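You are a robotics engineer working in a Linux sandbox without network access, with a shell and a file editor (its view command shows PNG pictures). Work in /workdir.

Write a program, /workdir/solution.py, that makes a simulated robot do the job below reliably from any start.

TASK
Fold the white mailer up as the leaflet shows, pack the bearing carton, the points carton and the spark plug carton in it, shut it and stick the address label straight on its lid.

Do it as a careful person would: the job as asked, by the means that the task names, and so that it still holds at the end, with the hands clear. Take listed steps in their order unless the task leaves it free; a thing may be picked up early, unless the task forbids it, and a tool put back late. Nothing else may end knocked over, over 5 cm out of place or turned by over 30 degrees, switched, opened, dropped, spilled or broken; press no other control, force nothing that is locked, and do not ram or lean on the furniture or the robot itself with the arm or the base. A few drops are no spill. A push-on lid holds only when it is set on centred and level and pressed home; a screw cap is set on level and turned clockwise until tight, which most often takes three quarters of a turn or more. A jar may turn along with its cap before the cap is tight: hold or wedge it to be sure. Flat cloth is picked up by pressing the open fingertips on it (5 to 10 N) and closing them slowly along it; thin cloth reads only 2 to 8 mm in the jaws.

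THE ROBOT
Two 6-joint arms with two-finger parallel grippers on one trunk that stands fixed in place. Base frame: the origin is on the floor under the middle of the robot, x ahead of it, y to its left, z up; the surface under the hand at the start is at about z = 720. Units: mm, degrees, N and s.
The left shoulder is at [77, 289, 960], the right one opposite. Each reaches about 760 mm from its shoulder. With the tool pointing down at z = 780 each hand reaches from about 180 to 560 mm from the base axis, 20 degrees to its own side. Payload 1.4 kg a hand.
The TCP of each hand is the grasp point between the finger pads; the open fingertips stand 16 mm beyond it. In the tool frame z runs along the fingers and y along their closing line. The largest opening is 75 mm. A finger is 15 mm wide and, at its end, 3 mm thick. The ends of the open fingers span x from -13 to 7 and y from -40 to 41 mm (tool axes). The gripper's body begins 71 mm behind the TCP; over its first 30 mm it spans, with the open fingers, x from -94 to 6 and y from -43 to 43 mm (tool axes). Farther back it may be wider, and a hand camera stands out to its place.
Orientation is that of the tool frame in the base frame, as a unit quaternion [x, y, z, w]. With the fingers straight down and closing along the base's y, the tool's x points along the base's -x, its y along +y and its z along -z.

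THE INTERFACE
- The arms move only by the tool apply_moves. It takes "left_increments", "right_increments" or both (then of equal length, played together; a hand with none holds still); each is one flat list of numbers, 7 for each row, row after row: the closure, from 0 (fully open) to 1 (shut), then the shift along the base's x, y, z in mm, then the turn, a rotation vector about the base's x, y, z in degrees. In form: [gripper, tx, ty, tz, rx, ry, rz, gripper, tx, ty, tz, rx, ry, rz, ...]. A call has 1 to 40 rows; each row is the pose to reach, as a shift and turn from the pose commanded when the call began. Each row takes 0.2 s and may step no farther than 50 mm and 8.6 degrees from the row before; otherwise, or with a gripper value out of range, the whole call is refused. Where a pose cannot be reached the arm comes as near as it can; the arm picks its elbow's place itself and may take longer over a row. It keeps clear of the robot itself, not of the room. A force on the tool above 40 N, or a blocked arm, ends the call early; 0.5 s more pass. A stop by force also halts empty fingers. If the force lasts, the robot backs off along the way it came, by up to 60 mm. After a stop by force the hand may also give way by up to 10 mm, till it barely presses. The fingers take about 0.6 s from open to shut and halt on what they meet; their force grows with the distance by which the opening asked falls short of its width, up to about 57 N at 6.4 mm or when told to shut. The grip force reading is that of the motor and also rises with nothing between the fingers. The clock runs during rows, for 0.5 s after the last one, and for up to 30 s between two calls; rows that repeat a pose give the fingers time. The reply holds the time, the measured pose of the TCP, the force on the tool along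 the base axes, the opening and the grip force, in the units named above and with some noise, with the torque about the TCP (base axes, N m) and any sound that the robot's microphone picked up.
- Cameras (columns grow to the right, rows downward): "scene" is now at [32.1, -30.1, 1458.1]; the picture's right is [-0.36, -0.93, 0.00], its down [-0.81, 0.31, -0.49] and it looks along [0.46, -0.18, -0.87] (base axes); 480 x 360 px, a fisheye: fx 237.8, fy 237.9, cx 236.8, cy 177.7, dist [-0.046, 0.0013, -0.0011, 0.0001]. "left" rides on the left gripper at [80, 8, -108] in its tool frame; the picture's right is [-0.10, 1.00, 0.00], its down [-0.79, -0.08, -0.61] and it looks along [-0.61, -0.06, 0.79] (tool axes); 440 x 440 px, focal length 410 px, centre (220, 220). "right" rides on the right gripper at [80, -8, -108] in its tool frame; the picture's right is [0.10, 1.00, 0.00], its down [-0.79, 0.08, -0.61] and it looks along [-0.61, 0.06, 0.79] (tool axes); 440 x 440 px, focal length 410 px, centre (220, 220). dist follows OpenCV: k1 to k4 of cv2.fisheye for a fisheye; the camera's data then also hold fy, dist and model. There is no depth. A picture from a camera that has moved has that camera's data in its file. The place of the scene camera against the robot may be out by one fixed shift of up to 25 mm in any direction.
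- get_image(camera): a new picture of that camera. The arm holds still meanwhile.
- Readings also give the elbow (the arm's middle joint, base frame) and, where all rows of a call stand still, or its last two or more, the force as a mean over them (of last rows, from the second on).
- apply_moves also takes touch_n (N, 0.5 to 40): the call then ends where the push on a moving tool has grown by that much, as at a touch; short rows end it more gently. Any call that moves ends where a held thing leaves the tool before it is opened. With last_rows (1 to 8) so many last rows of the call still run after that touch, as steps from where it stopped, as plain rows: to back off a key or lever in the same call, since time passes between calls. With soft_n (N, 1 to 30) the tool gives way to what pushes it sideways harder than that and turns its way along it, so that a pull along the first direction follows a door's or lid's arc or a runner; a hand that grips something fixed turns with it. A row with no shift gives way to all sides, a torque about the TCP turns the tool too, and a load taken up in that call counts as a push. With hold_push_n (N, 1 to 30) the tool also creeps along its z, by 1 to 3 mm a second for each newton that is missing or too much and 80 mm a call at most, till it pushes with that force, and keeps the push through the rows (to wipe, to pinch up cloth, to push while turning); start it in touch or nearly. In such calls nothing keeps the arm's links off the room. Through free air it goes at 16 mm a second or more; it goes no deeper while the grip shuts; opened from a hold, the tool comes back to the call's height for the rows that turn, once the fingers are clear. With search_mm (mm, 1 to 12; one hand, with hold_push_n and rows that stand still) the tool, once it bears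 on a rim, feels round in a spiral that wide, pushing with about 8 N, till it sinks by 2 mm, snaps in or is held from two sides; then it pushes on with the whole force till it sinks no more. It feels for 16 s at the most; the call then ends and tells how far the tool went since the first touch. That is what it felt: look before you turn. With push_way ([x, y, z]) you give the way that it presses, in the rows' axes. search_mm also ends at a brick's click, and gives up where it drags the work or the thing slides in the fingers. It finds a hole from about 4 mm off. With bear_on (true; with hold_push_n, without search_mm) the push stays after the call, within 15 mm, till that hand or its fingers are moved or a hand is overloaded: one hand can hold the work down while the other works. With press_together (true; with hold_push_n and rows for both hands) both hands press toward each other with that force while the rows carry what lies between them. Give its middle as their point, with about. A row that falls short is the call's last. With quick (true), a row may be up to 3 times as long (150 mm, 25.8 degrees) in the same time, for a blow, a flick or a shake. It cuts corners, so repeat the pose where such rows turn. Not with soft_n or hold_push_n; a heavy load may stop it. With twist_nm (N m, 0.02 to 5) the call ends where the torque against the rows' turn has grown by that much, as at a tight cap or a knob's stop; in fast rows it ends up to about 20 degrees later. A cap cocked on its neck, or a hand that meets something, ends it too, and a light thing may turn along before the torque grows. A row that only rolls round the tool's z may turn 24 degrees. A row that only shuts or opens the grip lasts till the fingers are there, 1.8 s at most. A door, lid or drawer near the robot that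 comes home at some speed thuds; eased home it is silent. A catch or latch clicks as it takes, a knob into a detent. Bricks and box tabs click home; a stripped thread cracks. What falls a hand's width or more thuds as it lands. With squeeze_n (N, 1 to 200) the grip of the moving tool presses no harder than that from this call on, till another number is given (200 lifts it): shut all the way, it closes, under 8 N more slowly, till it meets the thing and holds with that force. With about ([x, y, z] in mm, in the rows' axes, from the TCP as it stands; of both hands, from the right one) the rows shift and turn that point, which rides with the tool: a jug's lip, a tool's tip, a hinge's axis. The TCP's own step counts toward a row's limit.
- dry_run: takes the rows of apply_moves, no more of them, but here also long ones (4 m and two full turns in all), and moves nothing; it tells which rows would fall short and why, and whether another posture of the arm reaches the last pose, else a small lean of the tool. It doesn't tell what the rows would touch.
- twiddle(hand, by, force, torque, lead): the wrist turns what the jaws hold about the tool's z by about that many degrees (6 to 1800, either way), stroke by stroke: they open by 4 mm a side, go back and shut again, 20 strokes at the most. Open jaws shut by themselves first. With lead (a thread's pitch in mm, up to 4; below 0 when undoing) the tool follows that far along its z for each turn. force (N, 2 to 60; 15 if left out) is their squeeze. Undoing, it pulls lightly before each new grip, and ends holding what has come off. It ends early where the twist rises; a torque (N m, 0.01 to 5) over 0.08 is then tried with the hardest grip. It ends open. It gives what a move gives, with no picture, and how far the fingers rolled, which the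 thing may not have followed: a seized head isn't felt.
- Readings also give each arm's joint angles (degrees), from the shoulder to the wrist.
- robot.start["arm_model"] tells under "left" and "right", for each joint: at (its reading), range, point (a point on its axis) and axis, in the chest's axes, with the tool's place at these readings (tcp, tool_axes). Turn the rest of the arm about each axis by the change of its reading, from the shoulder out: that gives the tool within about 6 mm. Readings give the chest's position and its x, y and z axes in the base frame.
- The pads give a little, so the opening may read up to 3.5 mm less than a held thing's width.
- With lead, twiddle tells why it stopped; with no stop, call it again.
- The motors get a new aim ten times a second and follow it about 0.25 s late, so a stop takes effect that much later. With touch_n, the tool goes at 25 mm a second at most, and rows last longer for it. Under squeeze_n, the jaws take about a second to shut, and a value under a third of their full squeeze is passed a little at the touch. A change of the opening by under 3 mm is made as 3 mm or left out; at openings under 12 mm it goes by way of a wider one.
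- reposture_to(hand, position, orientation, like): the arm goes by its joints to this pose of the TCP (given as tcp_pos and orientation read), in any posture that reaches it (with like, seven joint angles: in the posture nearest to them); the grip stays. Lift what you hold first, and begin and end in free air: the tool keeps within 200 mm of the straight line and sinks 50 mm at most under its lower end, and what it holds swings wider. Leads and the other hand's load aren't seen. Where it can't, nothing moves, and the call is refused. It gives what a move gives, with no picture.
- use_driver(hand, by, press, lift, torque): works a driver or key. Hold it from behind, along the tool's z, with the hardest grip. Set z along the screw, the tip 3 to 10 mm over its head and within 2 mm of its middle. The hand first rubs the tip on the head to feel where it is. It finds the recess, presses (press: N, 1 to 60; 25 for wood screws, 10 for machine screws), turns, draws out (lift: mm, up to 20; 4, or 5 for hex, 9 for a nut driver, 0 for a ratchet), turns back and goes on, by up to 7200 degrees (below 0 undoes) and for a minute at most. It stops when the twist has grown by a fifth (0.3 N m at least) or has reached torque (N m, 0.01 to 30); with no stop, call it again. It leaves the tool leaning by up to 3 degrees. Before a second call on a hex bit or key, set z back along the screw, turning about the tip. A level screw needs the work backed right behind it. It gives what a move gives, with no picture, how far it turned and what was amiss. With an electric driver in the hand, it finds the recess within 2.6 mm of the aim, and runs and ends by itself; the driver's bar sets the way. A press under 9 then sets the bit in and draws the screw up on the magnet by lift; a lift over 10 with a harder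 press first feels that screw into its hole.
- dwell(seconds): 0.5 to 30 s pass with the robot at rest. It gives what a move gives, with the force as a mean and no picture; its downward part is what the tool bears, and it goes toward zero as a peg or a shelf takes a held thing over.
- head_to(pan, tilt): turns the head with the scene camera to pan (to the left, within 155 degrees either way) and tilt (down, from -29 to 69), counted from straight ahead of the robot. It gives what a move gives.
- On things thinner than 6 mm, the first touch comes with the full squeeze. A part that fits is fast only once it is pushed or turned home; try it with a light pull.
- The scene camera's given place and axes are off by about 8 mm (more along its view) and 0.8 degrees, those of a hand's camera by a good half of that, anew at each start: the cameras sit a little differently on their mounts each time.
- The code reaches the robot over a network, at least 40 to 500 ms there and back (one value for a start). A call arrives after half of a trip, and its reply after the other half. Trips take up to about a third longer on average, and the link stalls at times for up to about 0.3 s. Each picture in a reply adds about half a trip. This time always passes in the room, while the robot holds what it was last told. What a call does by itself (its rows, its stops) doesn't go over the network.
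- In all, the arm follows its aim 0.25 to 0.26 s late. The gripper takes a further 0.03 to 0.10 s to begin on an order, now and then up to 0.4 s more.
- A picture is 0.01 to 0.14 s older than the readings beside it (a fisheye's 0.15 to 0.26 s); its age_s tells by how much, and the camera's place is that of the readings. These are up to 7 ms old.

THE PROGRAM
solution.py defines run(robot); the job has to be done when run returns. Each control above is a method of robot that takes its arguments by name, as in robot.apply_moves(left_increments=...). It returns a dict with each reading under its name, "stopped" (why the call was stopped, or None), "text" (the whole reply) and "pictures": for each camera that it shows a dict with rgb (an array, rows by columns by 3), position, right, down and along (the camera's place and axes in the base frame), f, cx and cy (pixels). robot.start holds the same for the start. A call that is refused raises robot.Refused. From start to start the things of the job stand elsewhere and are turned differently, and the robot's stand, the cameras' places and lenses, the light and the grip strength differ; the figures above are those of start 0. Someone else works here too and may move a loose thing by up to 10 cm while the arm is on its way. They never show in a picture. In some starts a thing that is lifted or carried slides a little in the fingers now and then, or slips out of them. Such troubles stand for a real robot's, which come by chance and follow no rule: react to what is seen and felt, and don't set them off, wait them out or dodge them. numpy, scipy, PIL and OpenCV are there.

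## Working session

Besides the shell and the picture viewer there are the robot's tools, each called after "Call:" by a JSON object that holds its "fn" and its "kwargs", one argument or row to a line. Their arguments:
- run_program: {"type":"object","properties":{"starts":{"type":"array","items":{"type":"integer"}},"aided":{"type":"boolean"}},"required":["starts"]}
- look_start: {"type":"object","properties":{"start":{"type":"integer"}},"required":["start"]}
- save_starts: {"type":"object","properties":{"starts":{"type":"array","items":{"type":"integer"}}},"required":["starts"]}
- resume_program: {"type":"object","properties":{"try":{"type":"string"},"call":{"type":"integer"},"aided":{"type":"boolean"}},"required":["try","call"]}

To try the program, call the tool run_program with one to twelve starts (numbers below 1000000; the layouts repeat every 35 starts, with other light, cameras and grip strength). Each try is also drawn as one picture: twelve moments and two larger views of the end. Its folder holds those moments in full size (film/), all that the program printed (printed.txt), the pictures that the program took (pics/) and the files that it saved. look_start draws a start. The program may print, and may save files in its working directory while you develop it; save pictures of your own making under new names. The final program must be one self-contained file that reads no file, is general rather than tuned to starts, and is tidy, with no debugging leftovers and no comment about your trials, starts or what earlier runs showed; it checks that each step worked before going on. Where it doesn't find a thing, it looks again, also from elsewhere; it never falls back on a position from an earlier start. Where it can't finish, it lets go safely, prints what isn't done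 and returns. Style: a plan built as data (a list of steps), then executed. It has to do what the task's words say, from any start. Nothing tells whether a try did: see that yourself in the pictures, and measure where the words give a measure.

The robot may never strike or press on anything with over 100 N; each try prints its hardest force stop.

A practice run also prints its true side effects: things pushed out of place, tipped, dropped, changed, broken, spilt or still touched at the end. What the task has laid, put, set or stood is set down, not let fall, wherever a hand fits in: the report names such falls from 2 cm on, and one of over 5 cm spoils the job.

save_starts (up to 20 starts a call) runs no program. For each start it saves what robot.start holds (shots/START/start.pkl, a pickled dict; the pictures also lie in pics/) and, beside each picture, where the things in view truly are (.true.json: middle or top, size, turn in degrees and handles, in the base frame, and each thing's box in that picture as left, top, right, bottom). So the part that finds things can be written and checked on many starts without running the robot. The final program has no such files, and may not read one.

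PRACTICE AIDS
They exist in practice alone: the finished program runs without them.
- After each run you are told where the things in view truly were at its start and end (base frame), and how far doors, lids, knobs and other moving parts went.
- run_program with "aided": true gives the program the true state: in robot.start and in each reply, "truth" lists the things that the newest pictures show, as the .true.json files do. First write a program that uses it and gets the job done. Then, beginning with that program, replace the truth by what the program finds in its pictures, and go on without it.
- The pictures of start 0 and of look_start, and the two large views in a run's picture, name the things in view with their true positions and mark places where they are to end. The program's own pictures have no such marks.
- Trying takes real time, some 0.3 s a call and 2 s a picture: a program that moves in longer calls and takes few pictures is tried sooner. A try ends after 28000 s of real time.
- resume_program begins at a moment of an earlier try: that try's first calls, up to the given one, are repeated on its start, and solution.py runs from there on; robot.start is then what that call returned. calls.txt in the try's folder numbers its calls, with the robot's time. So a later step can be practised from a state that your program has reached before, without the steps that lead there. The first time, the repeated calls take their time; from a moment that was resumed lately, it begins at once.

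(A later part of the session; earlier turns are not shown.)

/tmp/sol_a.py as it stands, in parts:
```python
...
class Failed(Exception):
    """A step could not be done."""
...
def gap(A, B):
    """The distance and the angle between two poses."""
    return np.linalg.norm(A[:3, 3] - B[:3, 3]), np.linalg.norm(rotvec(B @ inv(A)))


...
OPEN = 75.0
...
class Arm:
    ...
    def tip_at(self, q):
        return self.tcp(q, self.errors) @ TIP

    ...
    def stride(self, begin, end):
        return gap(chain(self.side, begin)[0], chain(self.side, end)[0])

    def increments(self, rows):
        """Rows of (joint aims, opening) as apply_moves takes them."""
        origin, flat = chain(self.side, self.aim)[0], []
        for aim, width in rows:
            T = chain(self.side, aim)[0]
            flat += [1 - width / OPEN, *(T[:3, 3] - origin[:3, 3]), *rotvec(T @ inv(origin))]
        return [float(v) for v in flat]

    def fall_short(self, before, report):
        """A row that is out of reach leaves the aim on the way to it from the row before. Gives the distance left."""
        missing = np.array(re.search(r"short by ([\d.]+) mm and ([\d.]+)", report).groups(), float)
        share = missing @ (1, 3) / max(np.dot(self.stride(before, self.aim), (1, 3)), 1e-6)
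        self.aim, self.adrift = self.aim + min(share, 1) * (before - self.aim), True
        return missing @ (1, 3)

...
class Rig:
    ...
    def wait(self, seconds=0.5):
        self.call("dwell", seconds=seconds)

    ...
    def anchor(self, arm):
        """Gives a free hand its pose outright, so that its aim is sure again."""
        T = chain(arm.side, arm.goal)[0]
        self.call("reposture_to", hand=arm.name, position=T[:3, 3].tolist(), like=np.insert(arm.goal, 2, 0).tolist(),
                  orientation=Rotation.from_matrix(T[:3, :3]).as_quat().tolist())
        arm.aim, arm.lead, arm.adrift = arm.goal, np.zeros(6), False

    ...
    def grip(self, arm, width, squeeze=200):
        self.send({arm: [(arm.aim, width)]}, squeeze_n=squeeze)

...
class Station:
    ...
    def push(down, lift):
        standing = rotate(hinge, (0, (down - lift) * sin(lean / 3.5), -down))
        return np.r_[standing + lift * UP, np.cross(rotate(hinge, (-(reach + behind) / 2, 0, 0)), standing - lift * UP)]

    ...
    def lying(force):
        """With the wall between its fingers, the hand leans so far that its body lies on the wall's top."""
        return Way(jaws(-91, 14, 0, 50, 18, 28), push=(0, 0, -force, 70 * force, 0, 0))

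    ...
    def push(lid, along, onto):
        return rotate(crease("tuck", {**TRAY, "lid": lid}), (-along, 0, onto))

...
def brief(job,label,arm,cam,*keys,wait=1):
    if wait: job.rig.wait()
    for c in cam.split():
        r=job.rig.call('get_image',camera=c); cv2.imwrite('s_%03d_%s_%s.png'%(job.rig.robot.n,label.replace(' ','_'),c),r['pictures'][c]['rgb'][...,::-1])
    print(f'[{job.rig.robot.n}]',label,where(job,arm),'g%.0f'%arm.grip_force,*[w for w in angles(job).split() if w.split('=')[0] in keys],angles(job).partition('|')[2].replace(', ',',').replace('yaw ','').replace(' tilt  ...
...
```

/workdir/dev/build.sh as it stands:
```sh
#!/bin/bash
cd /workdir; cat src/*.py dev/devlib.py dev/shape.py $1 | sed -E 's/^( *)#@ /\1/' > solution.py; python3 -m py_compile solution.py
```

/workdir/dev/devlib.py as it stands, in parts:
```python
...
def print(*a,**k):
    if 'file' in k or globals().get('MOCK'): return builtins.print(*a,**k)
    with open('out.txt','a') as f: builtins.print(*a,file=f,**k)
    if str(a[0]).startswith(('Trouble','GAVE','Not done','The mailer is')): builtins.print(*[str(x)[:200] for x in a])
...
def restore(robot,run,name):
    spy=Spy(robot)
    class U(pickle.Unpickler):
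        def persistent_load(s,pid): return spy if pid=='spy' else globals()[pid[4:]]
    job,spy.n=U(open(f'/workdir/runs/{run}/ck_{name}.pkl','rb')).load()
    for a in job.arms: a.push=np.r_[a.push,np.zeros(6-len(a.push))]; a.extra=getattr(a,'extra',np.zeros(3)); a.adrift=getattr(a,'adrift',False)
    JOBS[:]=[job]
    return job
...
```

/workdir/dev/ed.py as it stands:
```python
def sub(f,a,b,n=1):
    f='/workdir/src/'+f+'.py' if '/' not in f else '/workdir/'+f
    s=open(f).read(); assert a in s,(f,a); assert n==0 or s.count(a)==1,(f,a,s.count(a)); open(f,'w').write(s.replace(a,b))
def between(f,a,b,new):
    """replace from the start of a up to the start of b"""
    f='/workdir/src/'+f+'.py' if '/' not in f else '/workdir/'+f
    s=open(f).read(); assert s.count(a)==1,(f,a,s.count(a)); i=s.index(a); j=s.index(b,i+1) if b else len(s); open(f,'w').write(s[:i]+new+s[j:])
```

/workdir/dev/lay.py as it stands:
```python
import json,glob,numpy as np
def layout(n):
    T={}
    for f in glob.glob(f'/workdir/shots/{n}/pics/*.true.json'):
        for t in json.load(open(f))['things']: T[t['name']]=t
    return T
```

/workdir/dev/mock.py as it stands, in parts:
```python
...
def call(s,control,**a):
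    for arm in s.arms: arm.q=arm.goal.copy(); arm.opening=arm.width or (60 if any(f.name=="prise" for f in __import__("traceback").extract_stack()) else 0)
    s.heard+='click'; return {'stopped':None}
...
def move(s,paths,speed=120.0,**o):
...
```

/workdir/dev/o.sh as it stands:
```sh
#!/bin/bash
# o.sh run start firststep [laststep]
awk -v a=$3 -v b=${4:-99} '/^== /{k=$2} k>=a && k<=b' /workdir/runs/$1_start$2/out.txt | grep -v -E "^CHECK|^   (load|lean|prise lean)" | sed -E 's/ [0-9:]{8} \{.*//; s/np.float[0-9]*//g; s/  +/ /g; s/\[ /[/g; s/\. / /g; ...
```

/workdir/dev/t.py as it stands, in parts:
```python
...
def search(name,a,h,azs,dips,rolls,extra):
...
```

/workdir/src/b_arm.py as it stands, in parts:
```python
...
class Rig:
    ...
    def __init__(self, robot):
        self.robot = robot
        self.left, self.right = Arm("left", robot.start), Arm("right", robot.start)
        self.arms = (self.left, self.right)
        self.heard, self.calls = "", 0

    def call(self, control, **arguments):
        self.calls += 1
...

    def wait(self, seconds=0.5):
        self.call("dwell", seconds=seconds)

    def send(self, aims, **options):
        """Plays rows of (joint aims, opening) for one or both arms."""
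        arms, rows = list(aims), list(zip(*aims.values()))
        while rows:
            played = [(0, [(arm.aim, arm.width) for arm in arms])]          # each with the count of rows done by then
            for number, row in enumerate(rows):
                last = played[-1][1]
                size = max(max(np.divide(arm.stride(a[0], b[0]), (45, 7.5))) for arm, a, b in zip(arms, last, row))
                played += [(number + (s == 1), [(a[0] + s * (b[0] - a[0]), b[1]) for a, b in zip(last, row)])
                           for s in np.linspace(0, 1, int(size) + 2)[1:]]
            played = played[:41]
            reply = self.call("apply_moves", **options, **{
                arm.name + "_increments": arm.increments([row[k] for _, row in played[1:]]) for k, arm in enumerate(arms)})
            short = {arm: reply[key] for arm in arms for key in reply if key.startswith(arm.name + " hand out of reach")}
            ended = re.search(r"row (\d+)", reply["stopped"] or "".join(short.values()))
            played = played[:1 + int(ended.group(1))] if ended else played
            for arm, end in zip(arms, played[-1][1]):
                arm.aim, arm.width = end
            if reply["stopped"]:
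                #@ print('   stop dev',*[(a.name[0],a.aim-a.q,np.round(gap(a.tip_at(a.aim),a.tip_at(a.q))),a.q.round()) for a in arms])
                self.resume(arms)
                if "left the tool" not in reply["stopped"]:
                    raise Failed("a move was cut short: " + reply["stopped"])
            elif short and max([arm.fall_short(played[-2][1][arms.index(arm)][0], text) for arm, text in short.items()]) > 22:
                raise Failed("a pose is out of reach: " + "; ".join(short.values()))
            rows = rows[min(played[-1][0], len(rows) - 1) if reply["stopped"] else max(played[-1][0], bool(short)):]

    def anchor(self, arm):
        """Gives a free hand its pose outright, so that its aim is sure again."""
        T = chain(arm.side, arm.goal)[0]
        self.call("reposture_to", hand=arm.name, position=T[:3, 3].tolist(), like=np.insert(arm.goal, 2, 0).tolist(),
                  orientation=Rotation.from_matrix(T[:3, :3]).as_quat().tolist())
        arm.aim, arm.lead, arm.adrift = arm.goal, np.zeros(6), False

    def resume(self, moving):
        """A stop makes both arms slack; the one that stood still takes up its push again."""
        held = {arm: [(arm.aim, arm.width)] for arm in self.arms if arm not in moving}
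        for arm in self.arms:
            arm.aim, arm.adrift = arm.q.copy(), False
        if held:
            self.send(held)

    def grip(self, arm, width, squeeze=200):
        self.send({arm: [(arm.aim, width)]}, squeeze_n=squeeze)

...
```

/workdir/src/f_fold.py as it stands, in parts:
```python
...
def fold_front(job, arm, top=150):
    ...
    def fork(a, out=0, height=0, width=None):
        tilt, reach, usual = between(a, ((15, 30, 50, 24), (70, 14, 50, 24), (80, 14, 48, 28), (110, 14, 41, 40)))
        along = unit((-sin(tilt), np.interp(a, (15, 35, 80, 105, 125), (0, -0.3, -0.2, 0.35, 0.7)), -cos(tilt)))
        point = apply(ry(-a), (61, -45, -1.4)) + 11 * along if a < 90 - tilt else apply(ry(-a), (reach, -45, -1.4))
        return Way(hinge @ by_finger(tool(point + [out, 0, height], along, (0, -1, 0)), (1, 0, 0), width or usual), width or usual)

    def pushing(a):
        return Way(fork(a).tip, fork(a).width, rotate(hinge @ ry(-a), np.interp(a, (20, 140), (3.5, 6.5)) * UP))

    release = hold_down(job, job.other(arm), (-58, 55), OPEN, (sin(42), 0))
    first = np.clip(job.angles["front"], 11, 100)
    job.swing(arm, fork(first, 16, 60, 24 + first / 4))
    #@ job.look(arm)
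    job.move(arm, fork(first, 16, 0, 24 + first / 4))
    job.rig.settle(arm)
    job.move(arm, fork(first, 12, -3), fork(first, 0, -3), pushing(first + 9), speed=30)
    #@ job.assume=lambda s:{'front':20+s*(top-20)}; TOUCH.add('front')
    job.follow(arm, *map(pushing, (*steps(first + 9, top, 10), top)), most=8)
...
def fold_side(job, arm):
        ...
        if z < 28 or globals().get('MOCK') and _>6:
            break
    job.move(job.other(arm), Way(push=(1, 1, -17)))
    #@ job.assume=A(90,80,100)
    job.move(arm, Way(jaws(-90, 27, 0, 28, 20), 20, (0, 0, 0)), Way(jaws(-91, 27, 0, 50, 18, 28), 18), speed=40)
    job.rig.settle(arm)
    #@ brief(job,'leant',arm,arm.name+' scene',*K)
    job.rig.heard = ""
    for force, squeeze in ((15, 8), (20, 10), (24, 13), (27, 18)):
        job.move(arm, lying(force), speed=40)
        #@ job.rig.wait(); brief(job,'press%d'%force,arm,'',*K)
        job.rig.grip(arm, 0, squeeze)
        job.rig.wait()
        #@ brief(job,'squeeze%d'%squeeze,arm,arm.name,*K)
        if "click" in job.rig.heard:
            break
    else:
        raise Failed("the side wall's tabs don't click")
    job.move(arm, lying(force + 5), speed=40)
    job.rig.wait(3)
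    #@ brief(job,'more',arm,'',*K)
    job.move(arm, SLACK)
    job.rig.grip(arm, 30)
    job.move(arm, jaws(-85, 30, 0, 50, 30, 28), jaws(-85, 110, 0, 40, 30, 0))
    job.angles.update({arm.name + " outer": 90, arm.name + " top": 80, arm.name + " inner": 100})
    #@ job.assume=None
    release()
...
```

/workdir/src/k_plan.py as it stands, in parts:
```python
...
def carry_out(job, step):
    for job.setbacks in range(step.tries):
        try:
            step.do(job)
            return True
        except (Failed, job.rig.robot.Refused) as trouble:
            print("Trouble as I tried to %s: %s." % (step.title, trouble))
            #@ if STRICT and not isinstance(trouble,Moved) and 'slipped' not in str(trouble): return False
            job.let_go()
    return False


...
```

```bash
cd /workdir/dev && python3 - <<'E'
from ed import *
sub('f_fold','(0, -0.3, -0.2, 0.35, 0.7)','(0, -0.15, 0.05, 0.35, 0.7)')
sub('f_fold','(-58, 55), OPEN','(-63, 55), OPEN')
between('b_arm','    def wait(self, seconds=0.5):','    def anchor(self, arm):','''    def wait(self, seconds=0.5):
        self.resume(self.call("dwell", seconds=seconds)["stopped"])

    def send(self, aims, **options):
        """Plays rows of (joint aims, opening) for one or both arms."""
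        arms, rows = list(aims), list(zip(*aims.values()))
        while rows:
            played = [(0, [(arm.aim, arm.width) for arm in arms])]          # each with the count of rows done by then
            for number, row in enumerate(rows):
                last = played[-1][1]
                size = max(max(np.divide(arm.stride(a[0], b[0]), (45, 7.5))) for arm, a, b in zip(arms, last, row))
                played += [(number + (s == 1), [(a[0] + s * (b[0] - a[0]), b[1]) for a, b in zip(last, row)])
                           for s in np.linspace(0, 1, int(size) + 2)[1:]]
            played = played[:41]
            reply = self.call("apply_moves", **options, **{
                arm.name + "_increments": arm.increments([row[k] for _, row in played[1:]]) for k, arm in enumerate(arms)})
            short = {arm: reply[key] for arm in arms for key in reply if key.startswith(arm.name + " hand out of reach")}
            ended = re.search(r"row (\\d+)", reply["stopped"] or "".join(short.values()))
            played = played[:1 + int(ended.group(1))] if ended else played
            for arm, end in zip(arms, played[-1][1]):
                arm.aim, arm.width = end
            self.resume(reply["stopped"])
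            for arm, report in () if reply["stopped"] else short.items():
                if arm.fall_short(played[-2][1][arms.index(arm)][0], report) > (60 if arm.push.any() else 22):
                    raise Failed("a pose is out of reach: " + report)
            rows = rows[max(played[-1][0], bool(short)):]

    def resume(self, stop):
        """A stop makes both arms slack. After a passing jolt, they take up their aims again, gently."""
        if stop:
            #@ print('   stop dev',*[(a.name[0],a.aim-a.q,np.round(gap(a.tip_at(a.aim),a.tip_at(a.q))),a.q.round()) for a in self.arms])
            aims = {arm: [(q, arm.width) for q in np.linspace(arm.q, arm.aim, 8)[1:]] for arm in self.arms}
            for arm in self.arms:
                arm.aim, arm.adrift = arm.q.copy(), False
            if "left the tool" not in stop:
                self.jolts = [call for call in self.jolts if call > self.calls - 8] + [self.calls]
                if "blocked" in stop or len(self.jolts) > 2:
                    raise Failed("a move was cut short: " + stop)
            self.send(aims)

''')
between('b_arm','    def resume(self, moving):','    def grip(self','')
sub('b_arm','''        self.heard, self.calls = "", 0
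''','''        self.heard, self.calls = "", 0
        self.jolts = []                 # the counts of calls at the last stops by force
''')
E
sed -i 's/^    JOBS\[:\]=\[job\]$/    JOBS[:]=[job]; job.rig.jolts=[]/' devlib.py; cd ..;  grep -h "STOP" runs/0[6-9]*/out.txt | sed -E 's/ *\[[0-9]+\] //; s/[0-9]+/N/g' | cut -c1-110 | sort | uniq -c;  W=150 dev/o.sh 097 15 9 | grep -v "^\[.*\] [0-9.]* \[" ; W=150 dev/o.sh 097 5 9 10 | grep -v "^\[.*\] [0-9.]* \["
```

```text
      1 STOP stopped (left hand): the force on the tool passed its limit at N N (the readings are from after the stop)
      5 STOP stopped in row N (left hand): the arm was blocked (hand on something outside); the commanded pose is now 
      2 STOP stopped in row N (left hand): the arm was blocked; the commanded pose is now the measured one
      5 STOP stopped in row N (left hand): the force on the tool passed its limit at N N (the readings are from after 
      6 STOP stopped in row N (left hand): the held thing left the tool; the commanded pose is now the measured one
      1 STOP stopped in row N (right hand): the arm was blocked; the commanded pose is now the measured one
      1 STOP stopped in row N (right hand): the force on the tool passed its limit at N N (the readings are from after
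      8 STOP stopped in row N (right hand): the held thing left the tool; the commanded pose is now the measured one
== 9 fold the left ears in
[472] at [419 15] -99.4 share 0.96 err [-1.1 2.2 -0.4]
[475] at [419 16] -99.5 share 0.96 err [-1.1 2.7 -0.5] f=87/76
[496] at [413 10] -90.3 share 0.98 err [-0.7 2.9 -0.3]
[499] at [413 11] -90.4 share 0.97 err [-0.9 3.7 -0.4] f=87/81
[511] at [413 10] -90.5 share 0.97 err [-0.8 3.3 -0.5] f=87/81
[531] back ear l [-58.8 48.8 18.7] F[-1.2 -1.6 1.6] w0 g41 bW=76 fW=81 LbE=162 LfE=-1 RbE=-16 RfE=-1 [414,8,721] -90
[552] front ear l [-58.9 -44.3 17.8] F[-0.6 -0.4 0.8] w0 g41 bW=76 fW=75 LbE=96 LfE=159 RbE=-16 RfE=-1 [415,8,721] -90
[558] gripped l [-68.2 -69.3 37.4] F[-2.4 -2 2.3] w3 g22 bW=76 fW=76 LbE=96 LfE=95 lid=0 RbE=-16 RfE=-1 [415,8,721] -90
[564] righted l [-70.8 -59.8 38.4] F[-1.7 -5.9 -0.8] w3 g22 bW=76 fW=92 LbE=96 LfE=95 Llidwing=2 lid=0 RbE=-16 RfE=-1 [415,8,721] -90
[571] gripped l [-89.7 90.8 112.5] F[-1.1 2.6 -0 ] w3 g23 bW=76 fW=81 LbE=96 LfE=95 Llidwing=0 lid=0 RbE=-16 RfE=-1 [415,8,721] -90
[577] righted l [-90.5 56.2 115.9] F[-0.1 5.2 -3.9] w3 g22 bW=92 fW=81 LbE=96 LfE=95 Llidwing=0 lid=3 RbE=-16 RfE=-1 [415,8,721] -90
[585] ears l [-368.3 -86.1 190 ] F[-0.2 1.5 0.5] w40 g0 RfE=-1 [415,8,721] -90
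[587] at [414 11] -90.4 share 0.98 err [-1.3 3.1 -0.4] f=88 LfE=92 b=88 LbE=99
== 10 roll the left wall over
[591] at [414 11] -90.4 share 0.97 err [-1.3 3.1 -0.4]
[594] at [413 12] -90.5 share 0.99 err [-1.6 3.6 -0.5] f=88/81
[605] at [414 12] -90.5 share 0.98 err [-1.3 2.5 -0.5] f=88/81
[628] up l [-120.5 -0.7 75.4] F[-0.5 1.2 0.3] w52 g0 bW=89 fW=81 LinW=28 LoutW=90 LWtop=5 [415,9,721] -90
[670] leant l [-99.5 28.1 27.8] F[2.1 0.6 -1.8] w16 g0 bW=89 fW=82 LinW=107 LoutW=89 LWtop=63 [415,9,721] -90
[673] press15 l [-97.7 29.9 21 ] F[-2.3 -8.1 26.3] w17 g2 bW=89 fW=83 LinW=100 LoutW=89 LWtop=73 [415,9,721] -90
[677] squeeze8 l [-97.2 30.1 21.2] F[-3.8 -7.8 27.8] w15 g8 bW=89 fW=83 LoutW=90 LWtop=71 [415,9,721] -90
[680] press20 l [-97.9 29.2 18.3] F[-2.1 -6.4 29.2] w15 g7 bW=89 fW=83 LoutW=90 LWtop=71 [415,9,721] -90
[684] squeeze10 l [-97.9 29.2 18.3] F[-2.2 -6.6 29.4] w15 g7 bW=89 fW=83 LoutW=90 LWtop=71 [415,9,721] -90
[687] press24 l [-98 29.6 18.4] F[-2.2 -5.9 33 ] w15 g7 bW=89 fW=83 LoutW=90 LWtop=71 [416,9,721] -90
[691] squeeze13 l [-98.3 29.8 18.3] F[-3.8 -6.6 34.9] w15 g13 bW=89 fW=83 LoutW=90 LWtop=71 [416,9,721] -90
[694] press27 l [-99.3 28.9 17.4] F[-3.7 -6.5 36.7] w15 g12 bW=89 fW=83 LoutW=90 LWtop=70 [416,9,721] -90
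[698] squeeze18 l [-98.8 29.5 17.8] F[-4.1 -7.2 37.7] w14 g15 bW=89 fW=83 LoutW=90 LWtop=70 [416,9,721] -90
Trouble as I tried to roll the left wall over: the side wall's tabs don't click.
GAVE UP roll the left wall over
[702] failed l [-98.6 29.8 18.6] F[-4.4 -6.9 37.6] w14 r [33.7 -0.2 8.6] F[2.5 -1.8 22.7] w0 | bW=89 fW=83 LfE=92 Llidwing=-1 LoutW=90 LWtop=70 lid=1 
== 9 fold the left ears in
[558] at [414 23] -93.6 share 0.98 err [-10.9 -2.6 0.4]
[561] at [414 24] -93.8 share 0.99 err [-11.4 -1.8 0.2]
[573] at [414 24] -93.7 share 0.98 err [-10.8 -3.3 0.3]
[593] back ear l [-59.8 50.9 21.8] F[-0.9 -1.5 1.4] w0 g41 bW=75 fW=79 LbE=162 LfE=-4 RbE=-14 RfE=-4 [425,27,721] -94
[614] front ear l [-59 -45.9 17.9] F[-0.8 -1.3 0.4] w0 g41 bW=75 fW=77 LbE=97 LfE=162 RbE=-14 RfE=-4 [425,27,721] -93
[620] gripped l [-66.5 -67.8 38.7] F[-1.9 -1.8 3 ] w3 g23 bW=75 fW=77 LbE=97 LfE=97 Llidwing=2 lid=1 RbE=-14 RfE=-4 [426,27,721] -93
[626] righted l [-68.9 -59.4 39 ] F[-0.3 -6.2 -0.4] w3 g23 bW=75 fW=92 LbE=97 LfE=97 Llidwing=2 lid=1 RbE=-14 RfE=-4 [426,27,721] -94
[633] gripped l [-88.6 89.8 117.7] F[0.5 -2.2 0.8] w3 g23 bW=78 fW=85 LbE=97 LfE=97 Llidwing=0 lid=-2 RbE=-14 RfE=-4 [426,27,721] -94
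[639] righted l [-88.3 56.1 121.6] F[-0.3 4.2 -1.5] w3 g23 bW=92 fW=85 LbE=97 LfE=97 Llidwing=0 lid=3 RbE=-14 RfE=-4 [426,27,721] -93
[647] ears l [-363.8 -108.2 189.9] F[-0.8 1.6 0.2] w40 g0 LfE=97 RfE=-4 [426,27,721] -93
[649] at [415 24] -93.7 share 0.99 err [-10.5 -2.6 -0.7] f=90 LfE=92/97 b=89 LbE=102
== 10 roll the left wall over
[653] at [415 24] -93.8 share 0.99 err [-10.6 -2.6 -0.8]
[656] at [415 25] -93.8 share 0.99 err [-10.7 -2.4 -0.8]
[668] at [416 25] -93.8 share 0.99 err [-10.4 -2.3 -0.8]
[691] up l [-120.2 -1.5 76 ] F[-0.6 0.8 0.4] w52 g0 bW=88 fW=85 LinW=28 LoutW=90 LWtop=5 [426,27,721] -93
 [722] STOP stopped in row 22 (left hand): the held thing left the tool; the commanded pose is now the measured one
 stop dev ('l', array([-0.4, 1.1, -0.2, -1.5, 0.8, -0.2]), array([6., 1]), array([32., 34., 136., -36., 111., 18]))
[735] leant l [-100.6 30.1 29 ] F[-0 0.1 -1.3] w18 g0 bW=87 fW=85 LinW=109 LoutW=90 LWtop=69 [432,27,721] -96
[738] press15 l [-100.7 28.6 20.3] F[-2.3 -8.6 28.2] w19 g1 bW=87 fW=85 LinW=109 LoutW=90 LWtop=70 [432,27,721] -96
[742] squeeze8 l [-99.7 29 20.6] F[-3.4 -7.6 28.2] w17 g6 bW=87 fW=85 LoutW=90 LWtop=69 [433,27,721] -96
[745] press20 l [-100.1 27.4 16.3] F[-2.7 -5.8 29.6] w17 g6 bW=87 fW=85 LoutW=90 LWtop=69 [433,26,721] -96
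[749] squeeze10 l [-99.6 27.2 15.7] F[-4.1 -7.1 30.4] w14 g9 bW=87 fW=85 LoutW=90 LWtop=69 [433,26,721] -96
[752] press24 l [-98.4 27.8 16 ] F[-3.6 -6.5 34.9] w14 g8 bW=87 fW=85 LoutW=90 LWtop=69 [433,26,721] -96
[756] squeeze13 l [-98.4 27.8 16 ] F[-3.5 -6.5 35 ] w14 g8 bW=87 fW=85 LoutW=90 LWtop=69 [433,26,721] -96
 [758] heard: click, click
 [758] TEXT heard: click, click
 [758] STOP stopped (left hand): the force on the tool passed its limit at 40 N (the readings are from after the stop); the commanded pose is now the 
[759] press27 l [-95.1 35.9 26.4] F[-1.9 -3.8 9.5] w12 g4 bW=87 fW=86 LoutW=90 LWtop=92 [433,26,721] -96
[763] squeeze18 l [-94.9 36.3 26.6] F[-0.6 -1.5 6.3] w9 g33 bW=88 fW=87 LoutW=90 LWtop=91 [433,27,721] -96
[766] more l [-94.7 32.5 27 ] F[1.3 3.4 1.4] w9 g32 bW=88 fW=87 LoutW=90 LWtop=91 [432,28,721] -95
[774] at [450 -13] -115.3 share 0.99 err [-10.3 -3 -0.3] Lin=96 Lout=90 Ltop=80
```

```bash
cd /workdir && for f in runs/08[5-9]*/out.txt runs/09*/out.txt; do awk -v f=$(dirname $f | xargs basename) '/\] [0-9.]+ \[/{prev=$0} /leant|press[0-9]|squeeze[0-9]/{if($0~/leant/){printf "\n%s ", f; n=split(prev,a," "); match(prev,/\[-[0-9. ]+\]/); printf "%s ",substr(prev,RSTART,RLENGTH); match(prev,/inW=[0-9]+/); printf "%s ",substr(prev,RSTART,RLENGTH); match(prev,/top=[0-9]+/); printf "%s | ",substr(prev,RSTART,RLENGTH); match($0,/[lr] \[[^]]*\]/); printf "%s",substr($0,RSTART,RLENGTH); match($0,/bW=[0-9]+ fW=[0-9]+/); printf " %s",substr($0,RSTART,RLENGTH); match($0,/inW=[0-9]+/); printf " %s",substr($0,RSTART,RLENGTH)}; match($0,/top=[0-9]+/); printf " %s",substr($0,RSTART+4,RLENGTH-4)} /heard: click/&&!/TEXT/{printf " CLICK"}' $f; done | sed -E 's/  +/ /g'; echo; W=130 dev/o.sh 097 15 10 | grep "^\[.*\] [0-9.]* \[" | tail -9; cat src/b_box.py | sed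 -n 1,54p
```

```text
 CLICK
091_start21 [-77.8 25.4] inW=125 top=31 | r [96. 31.2 30.7] bW=90 fW=89 inW=129 36 59 70 75 CLICK 80
097_start15 [-76.1 26.2] inW=88 top=68 | l [-99.5 28.1 27.8] bW=89 fW=82 inW=107 63 73 71 71 71 71 71 70 70
097_start2 [-76.2 27.6] inW=52 top=99 | l [-99.5 24.2 24.3] bW=87 fW=88 78 CLICK 81 81
097_start5 [-78.3 25.1] inW=64 top=93 | l [-100.6 30.1 29. ] bW=87 fW=85 inW=109 69 70 69 69 69 69 69 CLICK 92 91
[633] 7.0 [-89.6 80.3] l [-112.1 0.7 69.5] F[-4.6 -0.7 2.9] w52 g0 bW=89 fW=81 LinW=41 LoutW=91 LWtop=15 [415,9,721] -90
[636] 8.5 [-88.8 79.4] l [-112.1 1 68.1] F[-4.7 -0.2 3.5] w52 g0 bW=89 fW=81 LinW=42 LoutW=91 LWtop=17 [415,9,721] -90
[639] 10.0 [-87.2 79.7] l [-109.9 0.3 68 ] F[-4.7 -0.1 3.4] w52 g0 bW=89 fW=81 LinW=42 LoutW=91 LWtop=20 [415,9,721] -90
[642] 11.5 [-77.2 81 ] l [-99.9 -4.9 69.1] F[-3.5 0.2 2.9] w52 g0 bW=89 fW=81 LinW=42 LoutW=91 LWtop=25 [415,9,721] -90
[645] 3.2 [-56.6 63.1] l [-80.2 -10.3 52.1] F[-3.2 -2.7 3.6] w52 g1 bW=89 fW=81 LinW=49 LoutW=91 LWtop=50 [415,9,721] -90
[648] 3.0 [-58.7 52.2] l [-81.5 -5.7 42.6] F[-4.4 -2.9 4.6] w49 g2 bW=89 fW=81 LinW=50 LoutW=91 LWtop=62 [415,9,721] -90
[651] 3.0 [-60.9 43.7] l [-82.7 -3.1 35.5] F[-2.9 -2 3.8] w46 g1 bW=89 fW=81 LinW=57 LoutW=91 LWtop=68 [415,9,721] -90
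[654] 3.0 [-66.4 35 ] l [-85.4 -1.3 30.6] F[-2.4 -2.4 3.4] w39 g2 bW=89 fW=82 LinW=70 LoutW=91 LWtop=68 [415,9,721] -90
[657] 3.0 [-76.1 26.2] l [-90.4 0.5 24.4] F[-1.1 -1.6 2.7] w29 g1 bW=89 fW=82 LinW=88 LoutW=89 LWtop=68 [415,9,721] -90
# ---------------------------------------------------------------- the mailer

def mirrored(half):
    return list(half) + [(-x, y) for x, y in half[::-1] if x]


def flipped(outline, sx=1, sy=1):
    return [(sx * x, sy * y) for x, y in outline[::sx * sy]]


def list_panels():
    """Each panel of the flat blank: its parent, a point of its crease, the way it runs from there, its outline."""
    panels = {
        "floor": (None, None, None, mirrored([(103.3, -61.5), (103.3, 61.5)])),
        "front": ("floor", (0, -61.5), (0, -1), mirrored(
            [(0, -111.5), (4, -112.3), (7.2, -114.5), (9.3, -118), (10, -122.3), (99.8, -122.3), (99.8, -61.5)])),
        "back": ("floor", (0, 61.5), (0, 1), mirrored([(99.8, 61.5), (99.8, 122.4)])),
        "lid": ("back", (0, 122.4), (0, 1), mirrored([(92, 122.4), (92, 242.4)])),
        "tuck": ("lid", (0, 242.4), (0, 1), mirrored(
            [(87.8, 242.4), (87.8, 277), (86.3, 283.5), (82, 290), (76, 294.8), (68, 297.3)]))}
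    ear = [(99.8, 64.3), (153.7, 64.3), (157.6, 68), (157.6, 104.2), (133, 118.4), (99.8, 120.7)]
    for side, s in (("left", -1), ("right", 1)):
        for name, parent, x, outline in (
                ("front ear", "front", 99.8, flipped(ear, 1, -1)), ("back ear", "back", 99.8, ear),
                ("outer", "floor", 103.3, [(103.3, -63.3), (164.3, -63.3), (164.3, 63.3), (103.3, 63.3)]),
                ("top", side + " outer", 164.3, [(164.3, -59), (171.1, -59), (171.1, 59), (164.3, 59)]),
                ("inner", side + " top", 171.1, [(171.1, -59), (230.3, -56), (230.3, 56), (171.1, 59)]),
                ("wing", "lid", 92, [(92, 123.5), (97, 123.5), (101, 126.7), (109, 130.6), (115.3, 135.3), (121.7, 141.5),
                                     (133.6, 157), (144.2, 176), (144.2, 217.7), (92, 235.8)])):
            panels[side + " " + name] = parent, (s * x, 0), (s, 0), flipped(outline, s)
    return panels


PANELS = list_panels()


def flat_crease(name):
    """A frame on a panel's crease in the flat blank: x runs out along the panel, z to the mailer's inside."""
    _, point, way, _ = PANELS[name]
    return shift(*point, CARD / 2) @ rz(np.degrees(np.arctan2(way[1], way[0])))


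def folded(name, angles):
    """The pose that takes a panel's points from the flat blank to their place with the creases at these angles."""
    if PANELS[name][0] is None:
        return np.eye(4)
    return crease(name, angles) @ ry(-angles.get(name, 0.0)) @ inv(flat_crease(name))


def crease(name, angles):
    """Where that frame of a panel's crease is with the other creases at these angles."""
    return folded(PANELS[name][0], angles) @ flat_crease(name)
```

```bash
cd /workdir/dev && python3 - <<'E'
from ed import *
sub('f_fold','for force, squeeze in ((15, 8), (20, 10), (24, 13), (27, 18)):','for force, squeeze in ((15, 8), (3, 13), (18, 13), (3, 20), (22, 20), (2, 28), (24, 10), (2, 35), (24, 20)):')
sub('f_fold',"        #@ job.rig.wait(); brief(job,'press%d'%force,arm,'',*K)\n","")
sub('f_fold',"#@ brief(job,'squeeze%d'%squeeze,arm,arm.name,*K)","#@ brief(job,'squeeze%d/%d'%(force,squeeze),arm,arm.name,*K,wait=0)")
sub('f_fold','job.move(arm, lying(force + 5), speed=40)','job.move(arm, lying(22), speed=40)')
sub('k_plan',"and 'slipped' not in str(trouble): return False","and not re.search('slipped|in the fingers',str(trouble)): return False")
E
cd ..; cat dev/x.py; dev/build.sh dev/x.py; python3 -u dev/mock.py 2 2>&1 | tail -12 | cut -c1-150
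```

```text
def run(robot):
    go(robot)
    fold_tuck2017/hold_side1934:  BLOCK 5 l 12.0
    turn_flap1967:  BLOCK 1 r 2.6
    fold_tuck2021/release1938:  BLOCK 7 l 10.0
    shut_lid2076:  BLOCK 4 r 3.5
    shut_lid2076:  BLOCK 4 r 3.5
    shut_lid2076:  BLOCK 5 r 3.5
    shut_lid2076:  BLOCK 7 r 3.5
    do2220/shut_lid2081:  BLOCK 4 r 6.0
    do2220/shut_lid2081:  BLOCK -3 r 9.0
    do2220/shut_lid2086:  BLOCK 1 r 7.2
   label 30 -15 [ 0.  0. -6.] 0.0 1
   16 s
```

Call:
{"fn": "run_program", "kwargs": {
  "starts": [1,4,9,7,22,12,16,10,13,15,5,2],
  "aided": true
}}

```text
start 1: the program ran to its end; ended at 1504 s after 854 calls; force stops 0; side effects: pk mailer is still touched; pk mailer left side is still touched; pk mailer left inner is still touched; pk mailer left roll is still touched; picture: runs/098_start1/film.png
truly, at the start (base frame, mm): white mailer middle [404.0, 12.0, 721.0], turned 142.0 degrees; bearing carton middle [477.0, 356.0, 729.0], turned 154.0 degrees; white mailer inside top [401.0, 8.0, 723.0], turned 142.0 degrees; points carton middle [429.0, -454.0, 730.0], turned -176.0 degrees; spark plug carton middle [336.0, 278.0, 732.0], turned -42.0 degrees; address label middle [526.0, -297.0, 795.0], turned -55.0 degrees; white mailer right front ear middle [360.0, 162.0, 721.0], turned to -0.0 degrees (shut 90.0, open 0.0); white mailer right outer wall middle [298.0, 95.0, 721.0], turned to 0.0 degrees (shut 90.0, open 0.0); white mailer right wall top middle [272.0, 115.0, 721.0], turned to 0.0 degrees (shut 90.0, open 0.0); white mailer right inner wall middle [246.0, 136.0, 721.0], turned to 0.0 degrees (shut 90.0, open 0.0); white mailer front wall middle [460.0, 84.0, 721.0], turned to 0.0 degrees (shut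 90.0, open 0.0); white mailer lid middle [291.0, -132.0, 721.0], turned to -0.0 degrees (shut 90.0, open 0.0); white mailer tuck flap middle [237.0, -200.0, 721.0], turned to -0.0 degrees (shut 90.0, open 0.0); white mailer right back ear middle [247.0, 19.0, 721.0], turned to 0.0 degrees (shut 90.0, open 0.0); white mailer left lid wing middle [380.0, -204.0, 721.0], turned to 0.0 degrees (shut 90.0, open 0.0); white mailer back wall middle [346.0, -61.0, 721.0], turned to -0.0 degrees (shut 90.0, open 0.0)
truly, at the end (base frame, mm): white mailer middle [423.0, 46.0, 721.0], turned -90.0 degrees; bearing carton middle [438.0, 402.0, 729.0], turned 110.0 degrees; white mailer inside top [427.0, 46.0, 723.0], turned -90.0 degrees; white mailer left outer wall middle [424.0, 149.0, 752.0], turned to 90.5 degrees (shut 90.0, open 0.0); white mailer left wall top middle [424.0, 145.0, 784.0], turned to 69.1 degrees (shut 90.0, open 0.0); white mailer left back ear middle [459.0, 145.0, 752.0], turned to 91.5 degrees (shut 90.0, open 0.0); white mailer left front ear middle [386.0, 145.0, 754.0], turned to 91.2 degrees (shut 90.0, open 0.0); white mailer front wall middle [358.0, 46.0, 752.0], turned to 83.1 degrees (shut 90.0, open 0.0); white mailer back wall middle [486.0, 45.0, 752.0], turned to 88.2 degrees (shut 90.0, open 0.0); white mailer right outer wall middle [422.0, -88.0, 722.0], turned to 0.1 degrees (shut 90.0, open 0.0); white mailer right front ear middle [357.0, -81.0, 750.0], turned to -1.1 degrees (shut 90.0, open 0.0); white mailer right back ear middle [493.0, -81.0, 750.0], turned to -17.0 degrees (shut 90.0, open 0.0); white mailer left lid wing middle [490.0, 160.0, 843.0], turned to -0.7 degrees (shut 90.0, open 0.0); white mailer lid middle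 [488.0, 45.0, 842.0], turned to 0.1 degrees (shut 90.0, open 0.0); white mailer right lid wing middle [488.0, -70.0, 844.0], turned to 0.0 degrees (shut 90.0, open 0.0); white mailer right inner wall middle [422.0, -154.0, 731.0], turned to 19.6 degrees (shut 90.0, open 0.0)
truly, parts that move: white mailer right front ear turns from 90 (shut) to 0 (open) degrees: -0 at the start, -9.7 to -0 on the way, -1.1 at the end; white mailer right outer wall turns from 90 (shut) to 0 (open) degrees: 0 at the start, -0.3 to 1.2 on the way, 0.1 at the end; white mailer right wall top turns from 90 (shut) to 0 (open) degrees: 0 at the start, -0.5 to 0.5 on the way, -0.5 at the end; white mailer right inner wall turns from 90 (shut) to 0 (open) degrees: 0 at the start, 0 to 41.5 on the way, 19.6 at the end; white mailer front wall turns from 90 (shut) to 0 (open) degrees: 0 at the start, 0 to 139.4 on the way, 83.1 at the end; white mailer lid turns from 90 (shut) to 0 (open) degrees: -0 at the start, -8.8 to 9 on the way, 0.1 at the end; white mailer tuck flap turns from 90 (shut) to 0 (open) degrees: -0 at the start, -0 to 0.1 on the way, 0.1 at the end; white mailer right back ear turns from 90 (shut) to 0 (open) degrees: 0 at the start, -34.5 to 0.1 on the way, -17 at the end
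Trouble as I tried to roll the left wall over: the side wall's tabs don't click.
GAVE UP roll the left wall over

start 4: the program ran to its end; ended at 1626 s after 768 calls; force stops 0; side effects: pk mailer is still touched; pk mailer left side is still touched; pk mailer left inner is still touched; pk mailer left roll is still touched; picture: runs/098_start4/film.png
truly, at the start (base frame, mm): white mailer middle [485.0, -33.0, 721.0], turned 22.0 degrees; bearing carton middle [327.0, 421.0, 729.0], turned 79.0 degrees; white mailer inside top [483.0, -29.0, 723.0], turned 22.0 degrees; points carton middle [580.0, -206.0, 730.0], turned -93.0 degrees; spark plug carton middle [467.0, 396.0, 732.0], turned 123.0 degrees; address label middle [461.0, -349.0, 795.0], turned -94.0 degrees; white mailer left inner wall middle [298.0, -107.0, 721.0], turned to 0.0 degrees (shut 90.0, open 0.0); white mailer left wall top middle [329.0, -95.0, 721.0], turned to 0.0 degrees (shut 90.0, open 0.0); white mailer left outer wall middle [360.0, -82.0, 721.0], turned to 0.0 degrees (shut 90.0, open 0.0); white mailer left lid wing middle [310.0, 95.0, 721.0], turned to 0.0 degrees (shut 90.0, open 0.0); white mailer left front ear middle [400.0, -164.0, 721.0], turned to -0.0 degrees (shut 90.0, open 0.0); white mailer left back ear middle [333.0, 4.0, 721.0], turned to 0.0 degrees (shut 90.0, open 0.0); white mailer lid middle [417.0, 137.0, 721.0], turned to -0.0 degrees (shut 90.0, open 0.0); white mailer tuck flap middle [385.0, 217.0, 721.0], turned to -0.0 degrees (shut 90.0, open 0.0); white mailer back wall middle [451.0, 53.0, 721.0], turned to -0.0 degrees (shut 90.0, open 0.0); white mailer front wall middle [519.0, -118.0, 721.0], turned to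 0.0 degrees (shut 90.0, open 0.0)
truly, at the end (base frame, mm): white mailer middle [427.0, 24.0, 721.0], turned -95.0 degrees; white mailer inside top [431.0, 24.0, 723.0], turned -95.0 degrees; points carton middle [347.0, -302.0, 730.0], turned -109.0 degrees; white mailer left outer wall middle [435.0, 127.0, 752.0], turned to 89.7 degrees (shut 90.0, open 0.0); white mailer left wall top middle [435.0, 124.0, 783.0], turned to 80.0 degrees (shut 90.0, open 0.0); white mailer left front ear middle [398.0, 127.0, 753.0], turned to 89.5 degrees (shut 90.0, open 0.0); white mailer front wall middle [363.0, 29.0, 752.0], turned to 85.2 degrees (shut 90.0, open 0.0); white mailer back wall middle [489.0, 19.0, 752.0], turned to 88.1 degrees (shut 90.0, open 0.0); white mailer right outer wall middle [416.0, -109.0, 722.0], turned to 0.0 degrees (shut 90.0, open 0.0); white mailer right front ear middle [350.0, -97.0, 750.0], turned to -7.0 degrees (shut 90.0, open 0.0); white mailer left lid wing middle [500.0, 133.0, 844.0], turned to -0.3 degrees (shut 90.0, open 0.0); white mailer right back ear middle [485.0, -108.0, 750.0], turned to -13.4 degrees (shut 90.0, open 0.0); white mailer lid middle [491.0, 19.0, 842.0], turned to 1.1 degrees (shut 90.0, open 0.0); white mailer right lid wing middle [482.0, -95.0, 844.0], turned to 0.0 degrees (shut 90.0, open 0.0); white mailer right inner wall middle [411.0, -175.0, 732.0], turned to 20.3 degrees (shut 90.0, open 0.0); white mailer tuck flap middle [492.0, 19.0, 929.0], turned to 0.2 degrees (shut 90.0, open 0.0)
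truly, parts that move: white mailer left inner wall turns from 90 (shut) to 0 (open) degrees: 0 at the start, 0 to 110.1 on the way, 102.2 at the end; white mailer left wall top turns from 90 (shut) to 0 (open) degrees: 0 at the start, -0.2 to 80 on the way, 80 at the end; white mailer left outer wall turns from 90 (shut) to 0 (open) degrees: 0 at the start, -0.1 to 90.7 on the way, 89.7 at the end; white mailer left lid wing turns from 90 (shut) to 0 (open) degrees: 0 at the start, -12.5 to 33.9 on the way, -0.3 at the end; white mailer left front ear turns from 90 (shut) to 0 (open) degrees: -0 at the start, -18.5 to 158.6 on the way, 89.5 at the end; white mailer left back ear turns from 90 (shut) to 0 (open) degrees: 0 at the start, -27.9 to 164.1 on the way, 97.9 at the end; white mailer lid turns from 90 (shut) to 0 (open) degrees: -0 at the start, -8.1 to 9.5 on the way, 1.1 at the end; white mailer tuck flap turns from 90 (shut) to 0 (open) degrees: -0 at the start, -0 to 0.2 on the way, 0.2 at the end
Trouble as I tried to roll the left wall over: the side wall's tabs don't click.
GAVE UP roll the left wall over

start 9: the program ran to its end; ended at 1279 s after 717 calls; force stops 0; side effects: pk mailer is still touched; pk mailer left side is still touched; pk mailer left inner is still touched; pk mailer left roll is still touched; picture: runs/098_start9/film.png
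truly, at the start (base frame, mm): white mailer middle [410.0, 53.0, 721.0], turned -112.0 degrees; bearing carton middle [385.0, 300.0, 729.0], turned -161.0 degrees; white mailer inside top [413.0, 51.0, 723.0], turned -112.0 degrees; points carton middle [421.0, -348.0, 730.0], turned -92.0 degrees; spark plug carton middle [511.0, 471.0, 732.0], turned 60.0 degrees; address label middle [539.0, -308.0, 795.0], turned -96.0 degrees; white mailer right inner wall middle [334.0, -133.0, 721.0], turned to 0.0 degrees (shut 90.0, open 0.0); white mailer right wall top middle [346.0, -103.0, 721.0], turned to 0.0 degrees (shut 90.0, open 0.0); white mailer right outer wall middle [359.0, -71.0, 721.0], turned to 0.0 degrees (shut 90.0, open 0.0); white mailer right front ear middle [278.0, -31.0, 721.0], turned to -0.0 degrees (shut 90.0, open 0.0); white mailer right back ear middle [446.0, -99.0, 721.0], turned to 0.0 degrees (shut 90.0, open 0.0); white mailer front wall middle [325.0, 87.0, 721.0], turned to 0.0 degrees (shut 90.0, open 0.0); white mailer right lid wing middle [537.0, -122.0, 721.0], turned to 0.0 degrees (shut 90.0, open 0.0); white mailer back wall middle [495.0, 18.0, 721.0], turned to -0.0 degrees (shut 90.0, open 0.0); white mailer lid middle [579.0, -16.0, 721.0], turned to -0.0 degrees (shut 90.0, open 0.0); white mailer left front ear middle [373.0, 205.0, 721.0], turned to -0.0 degrees (shut 90.0, open 0.0)
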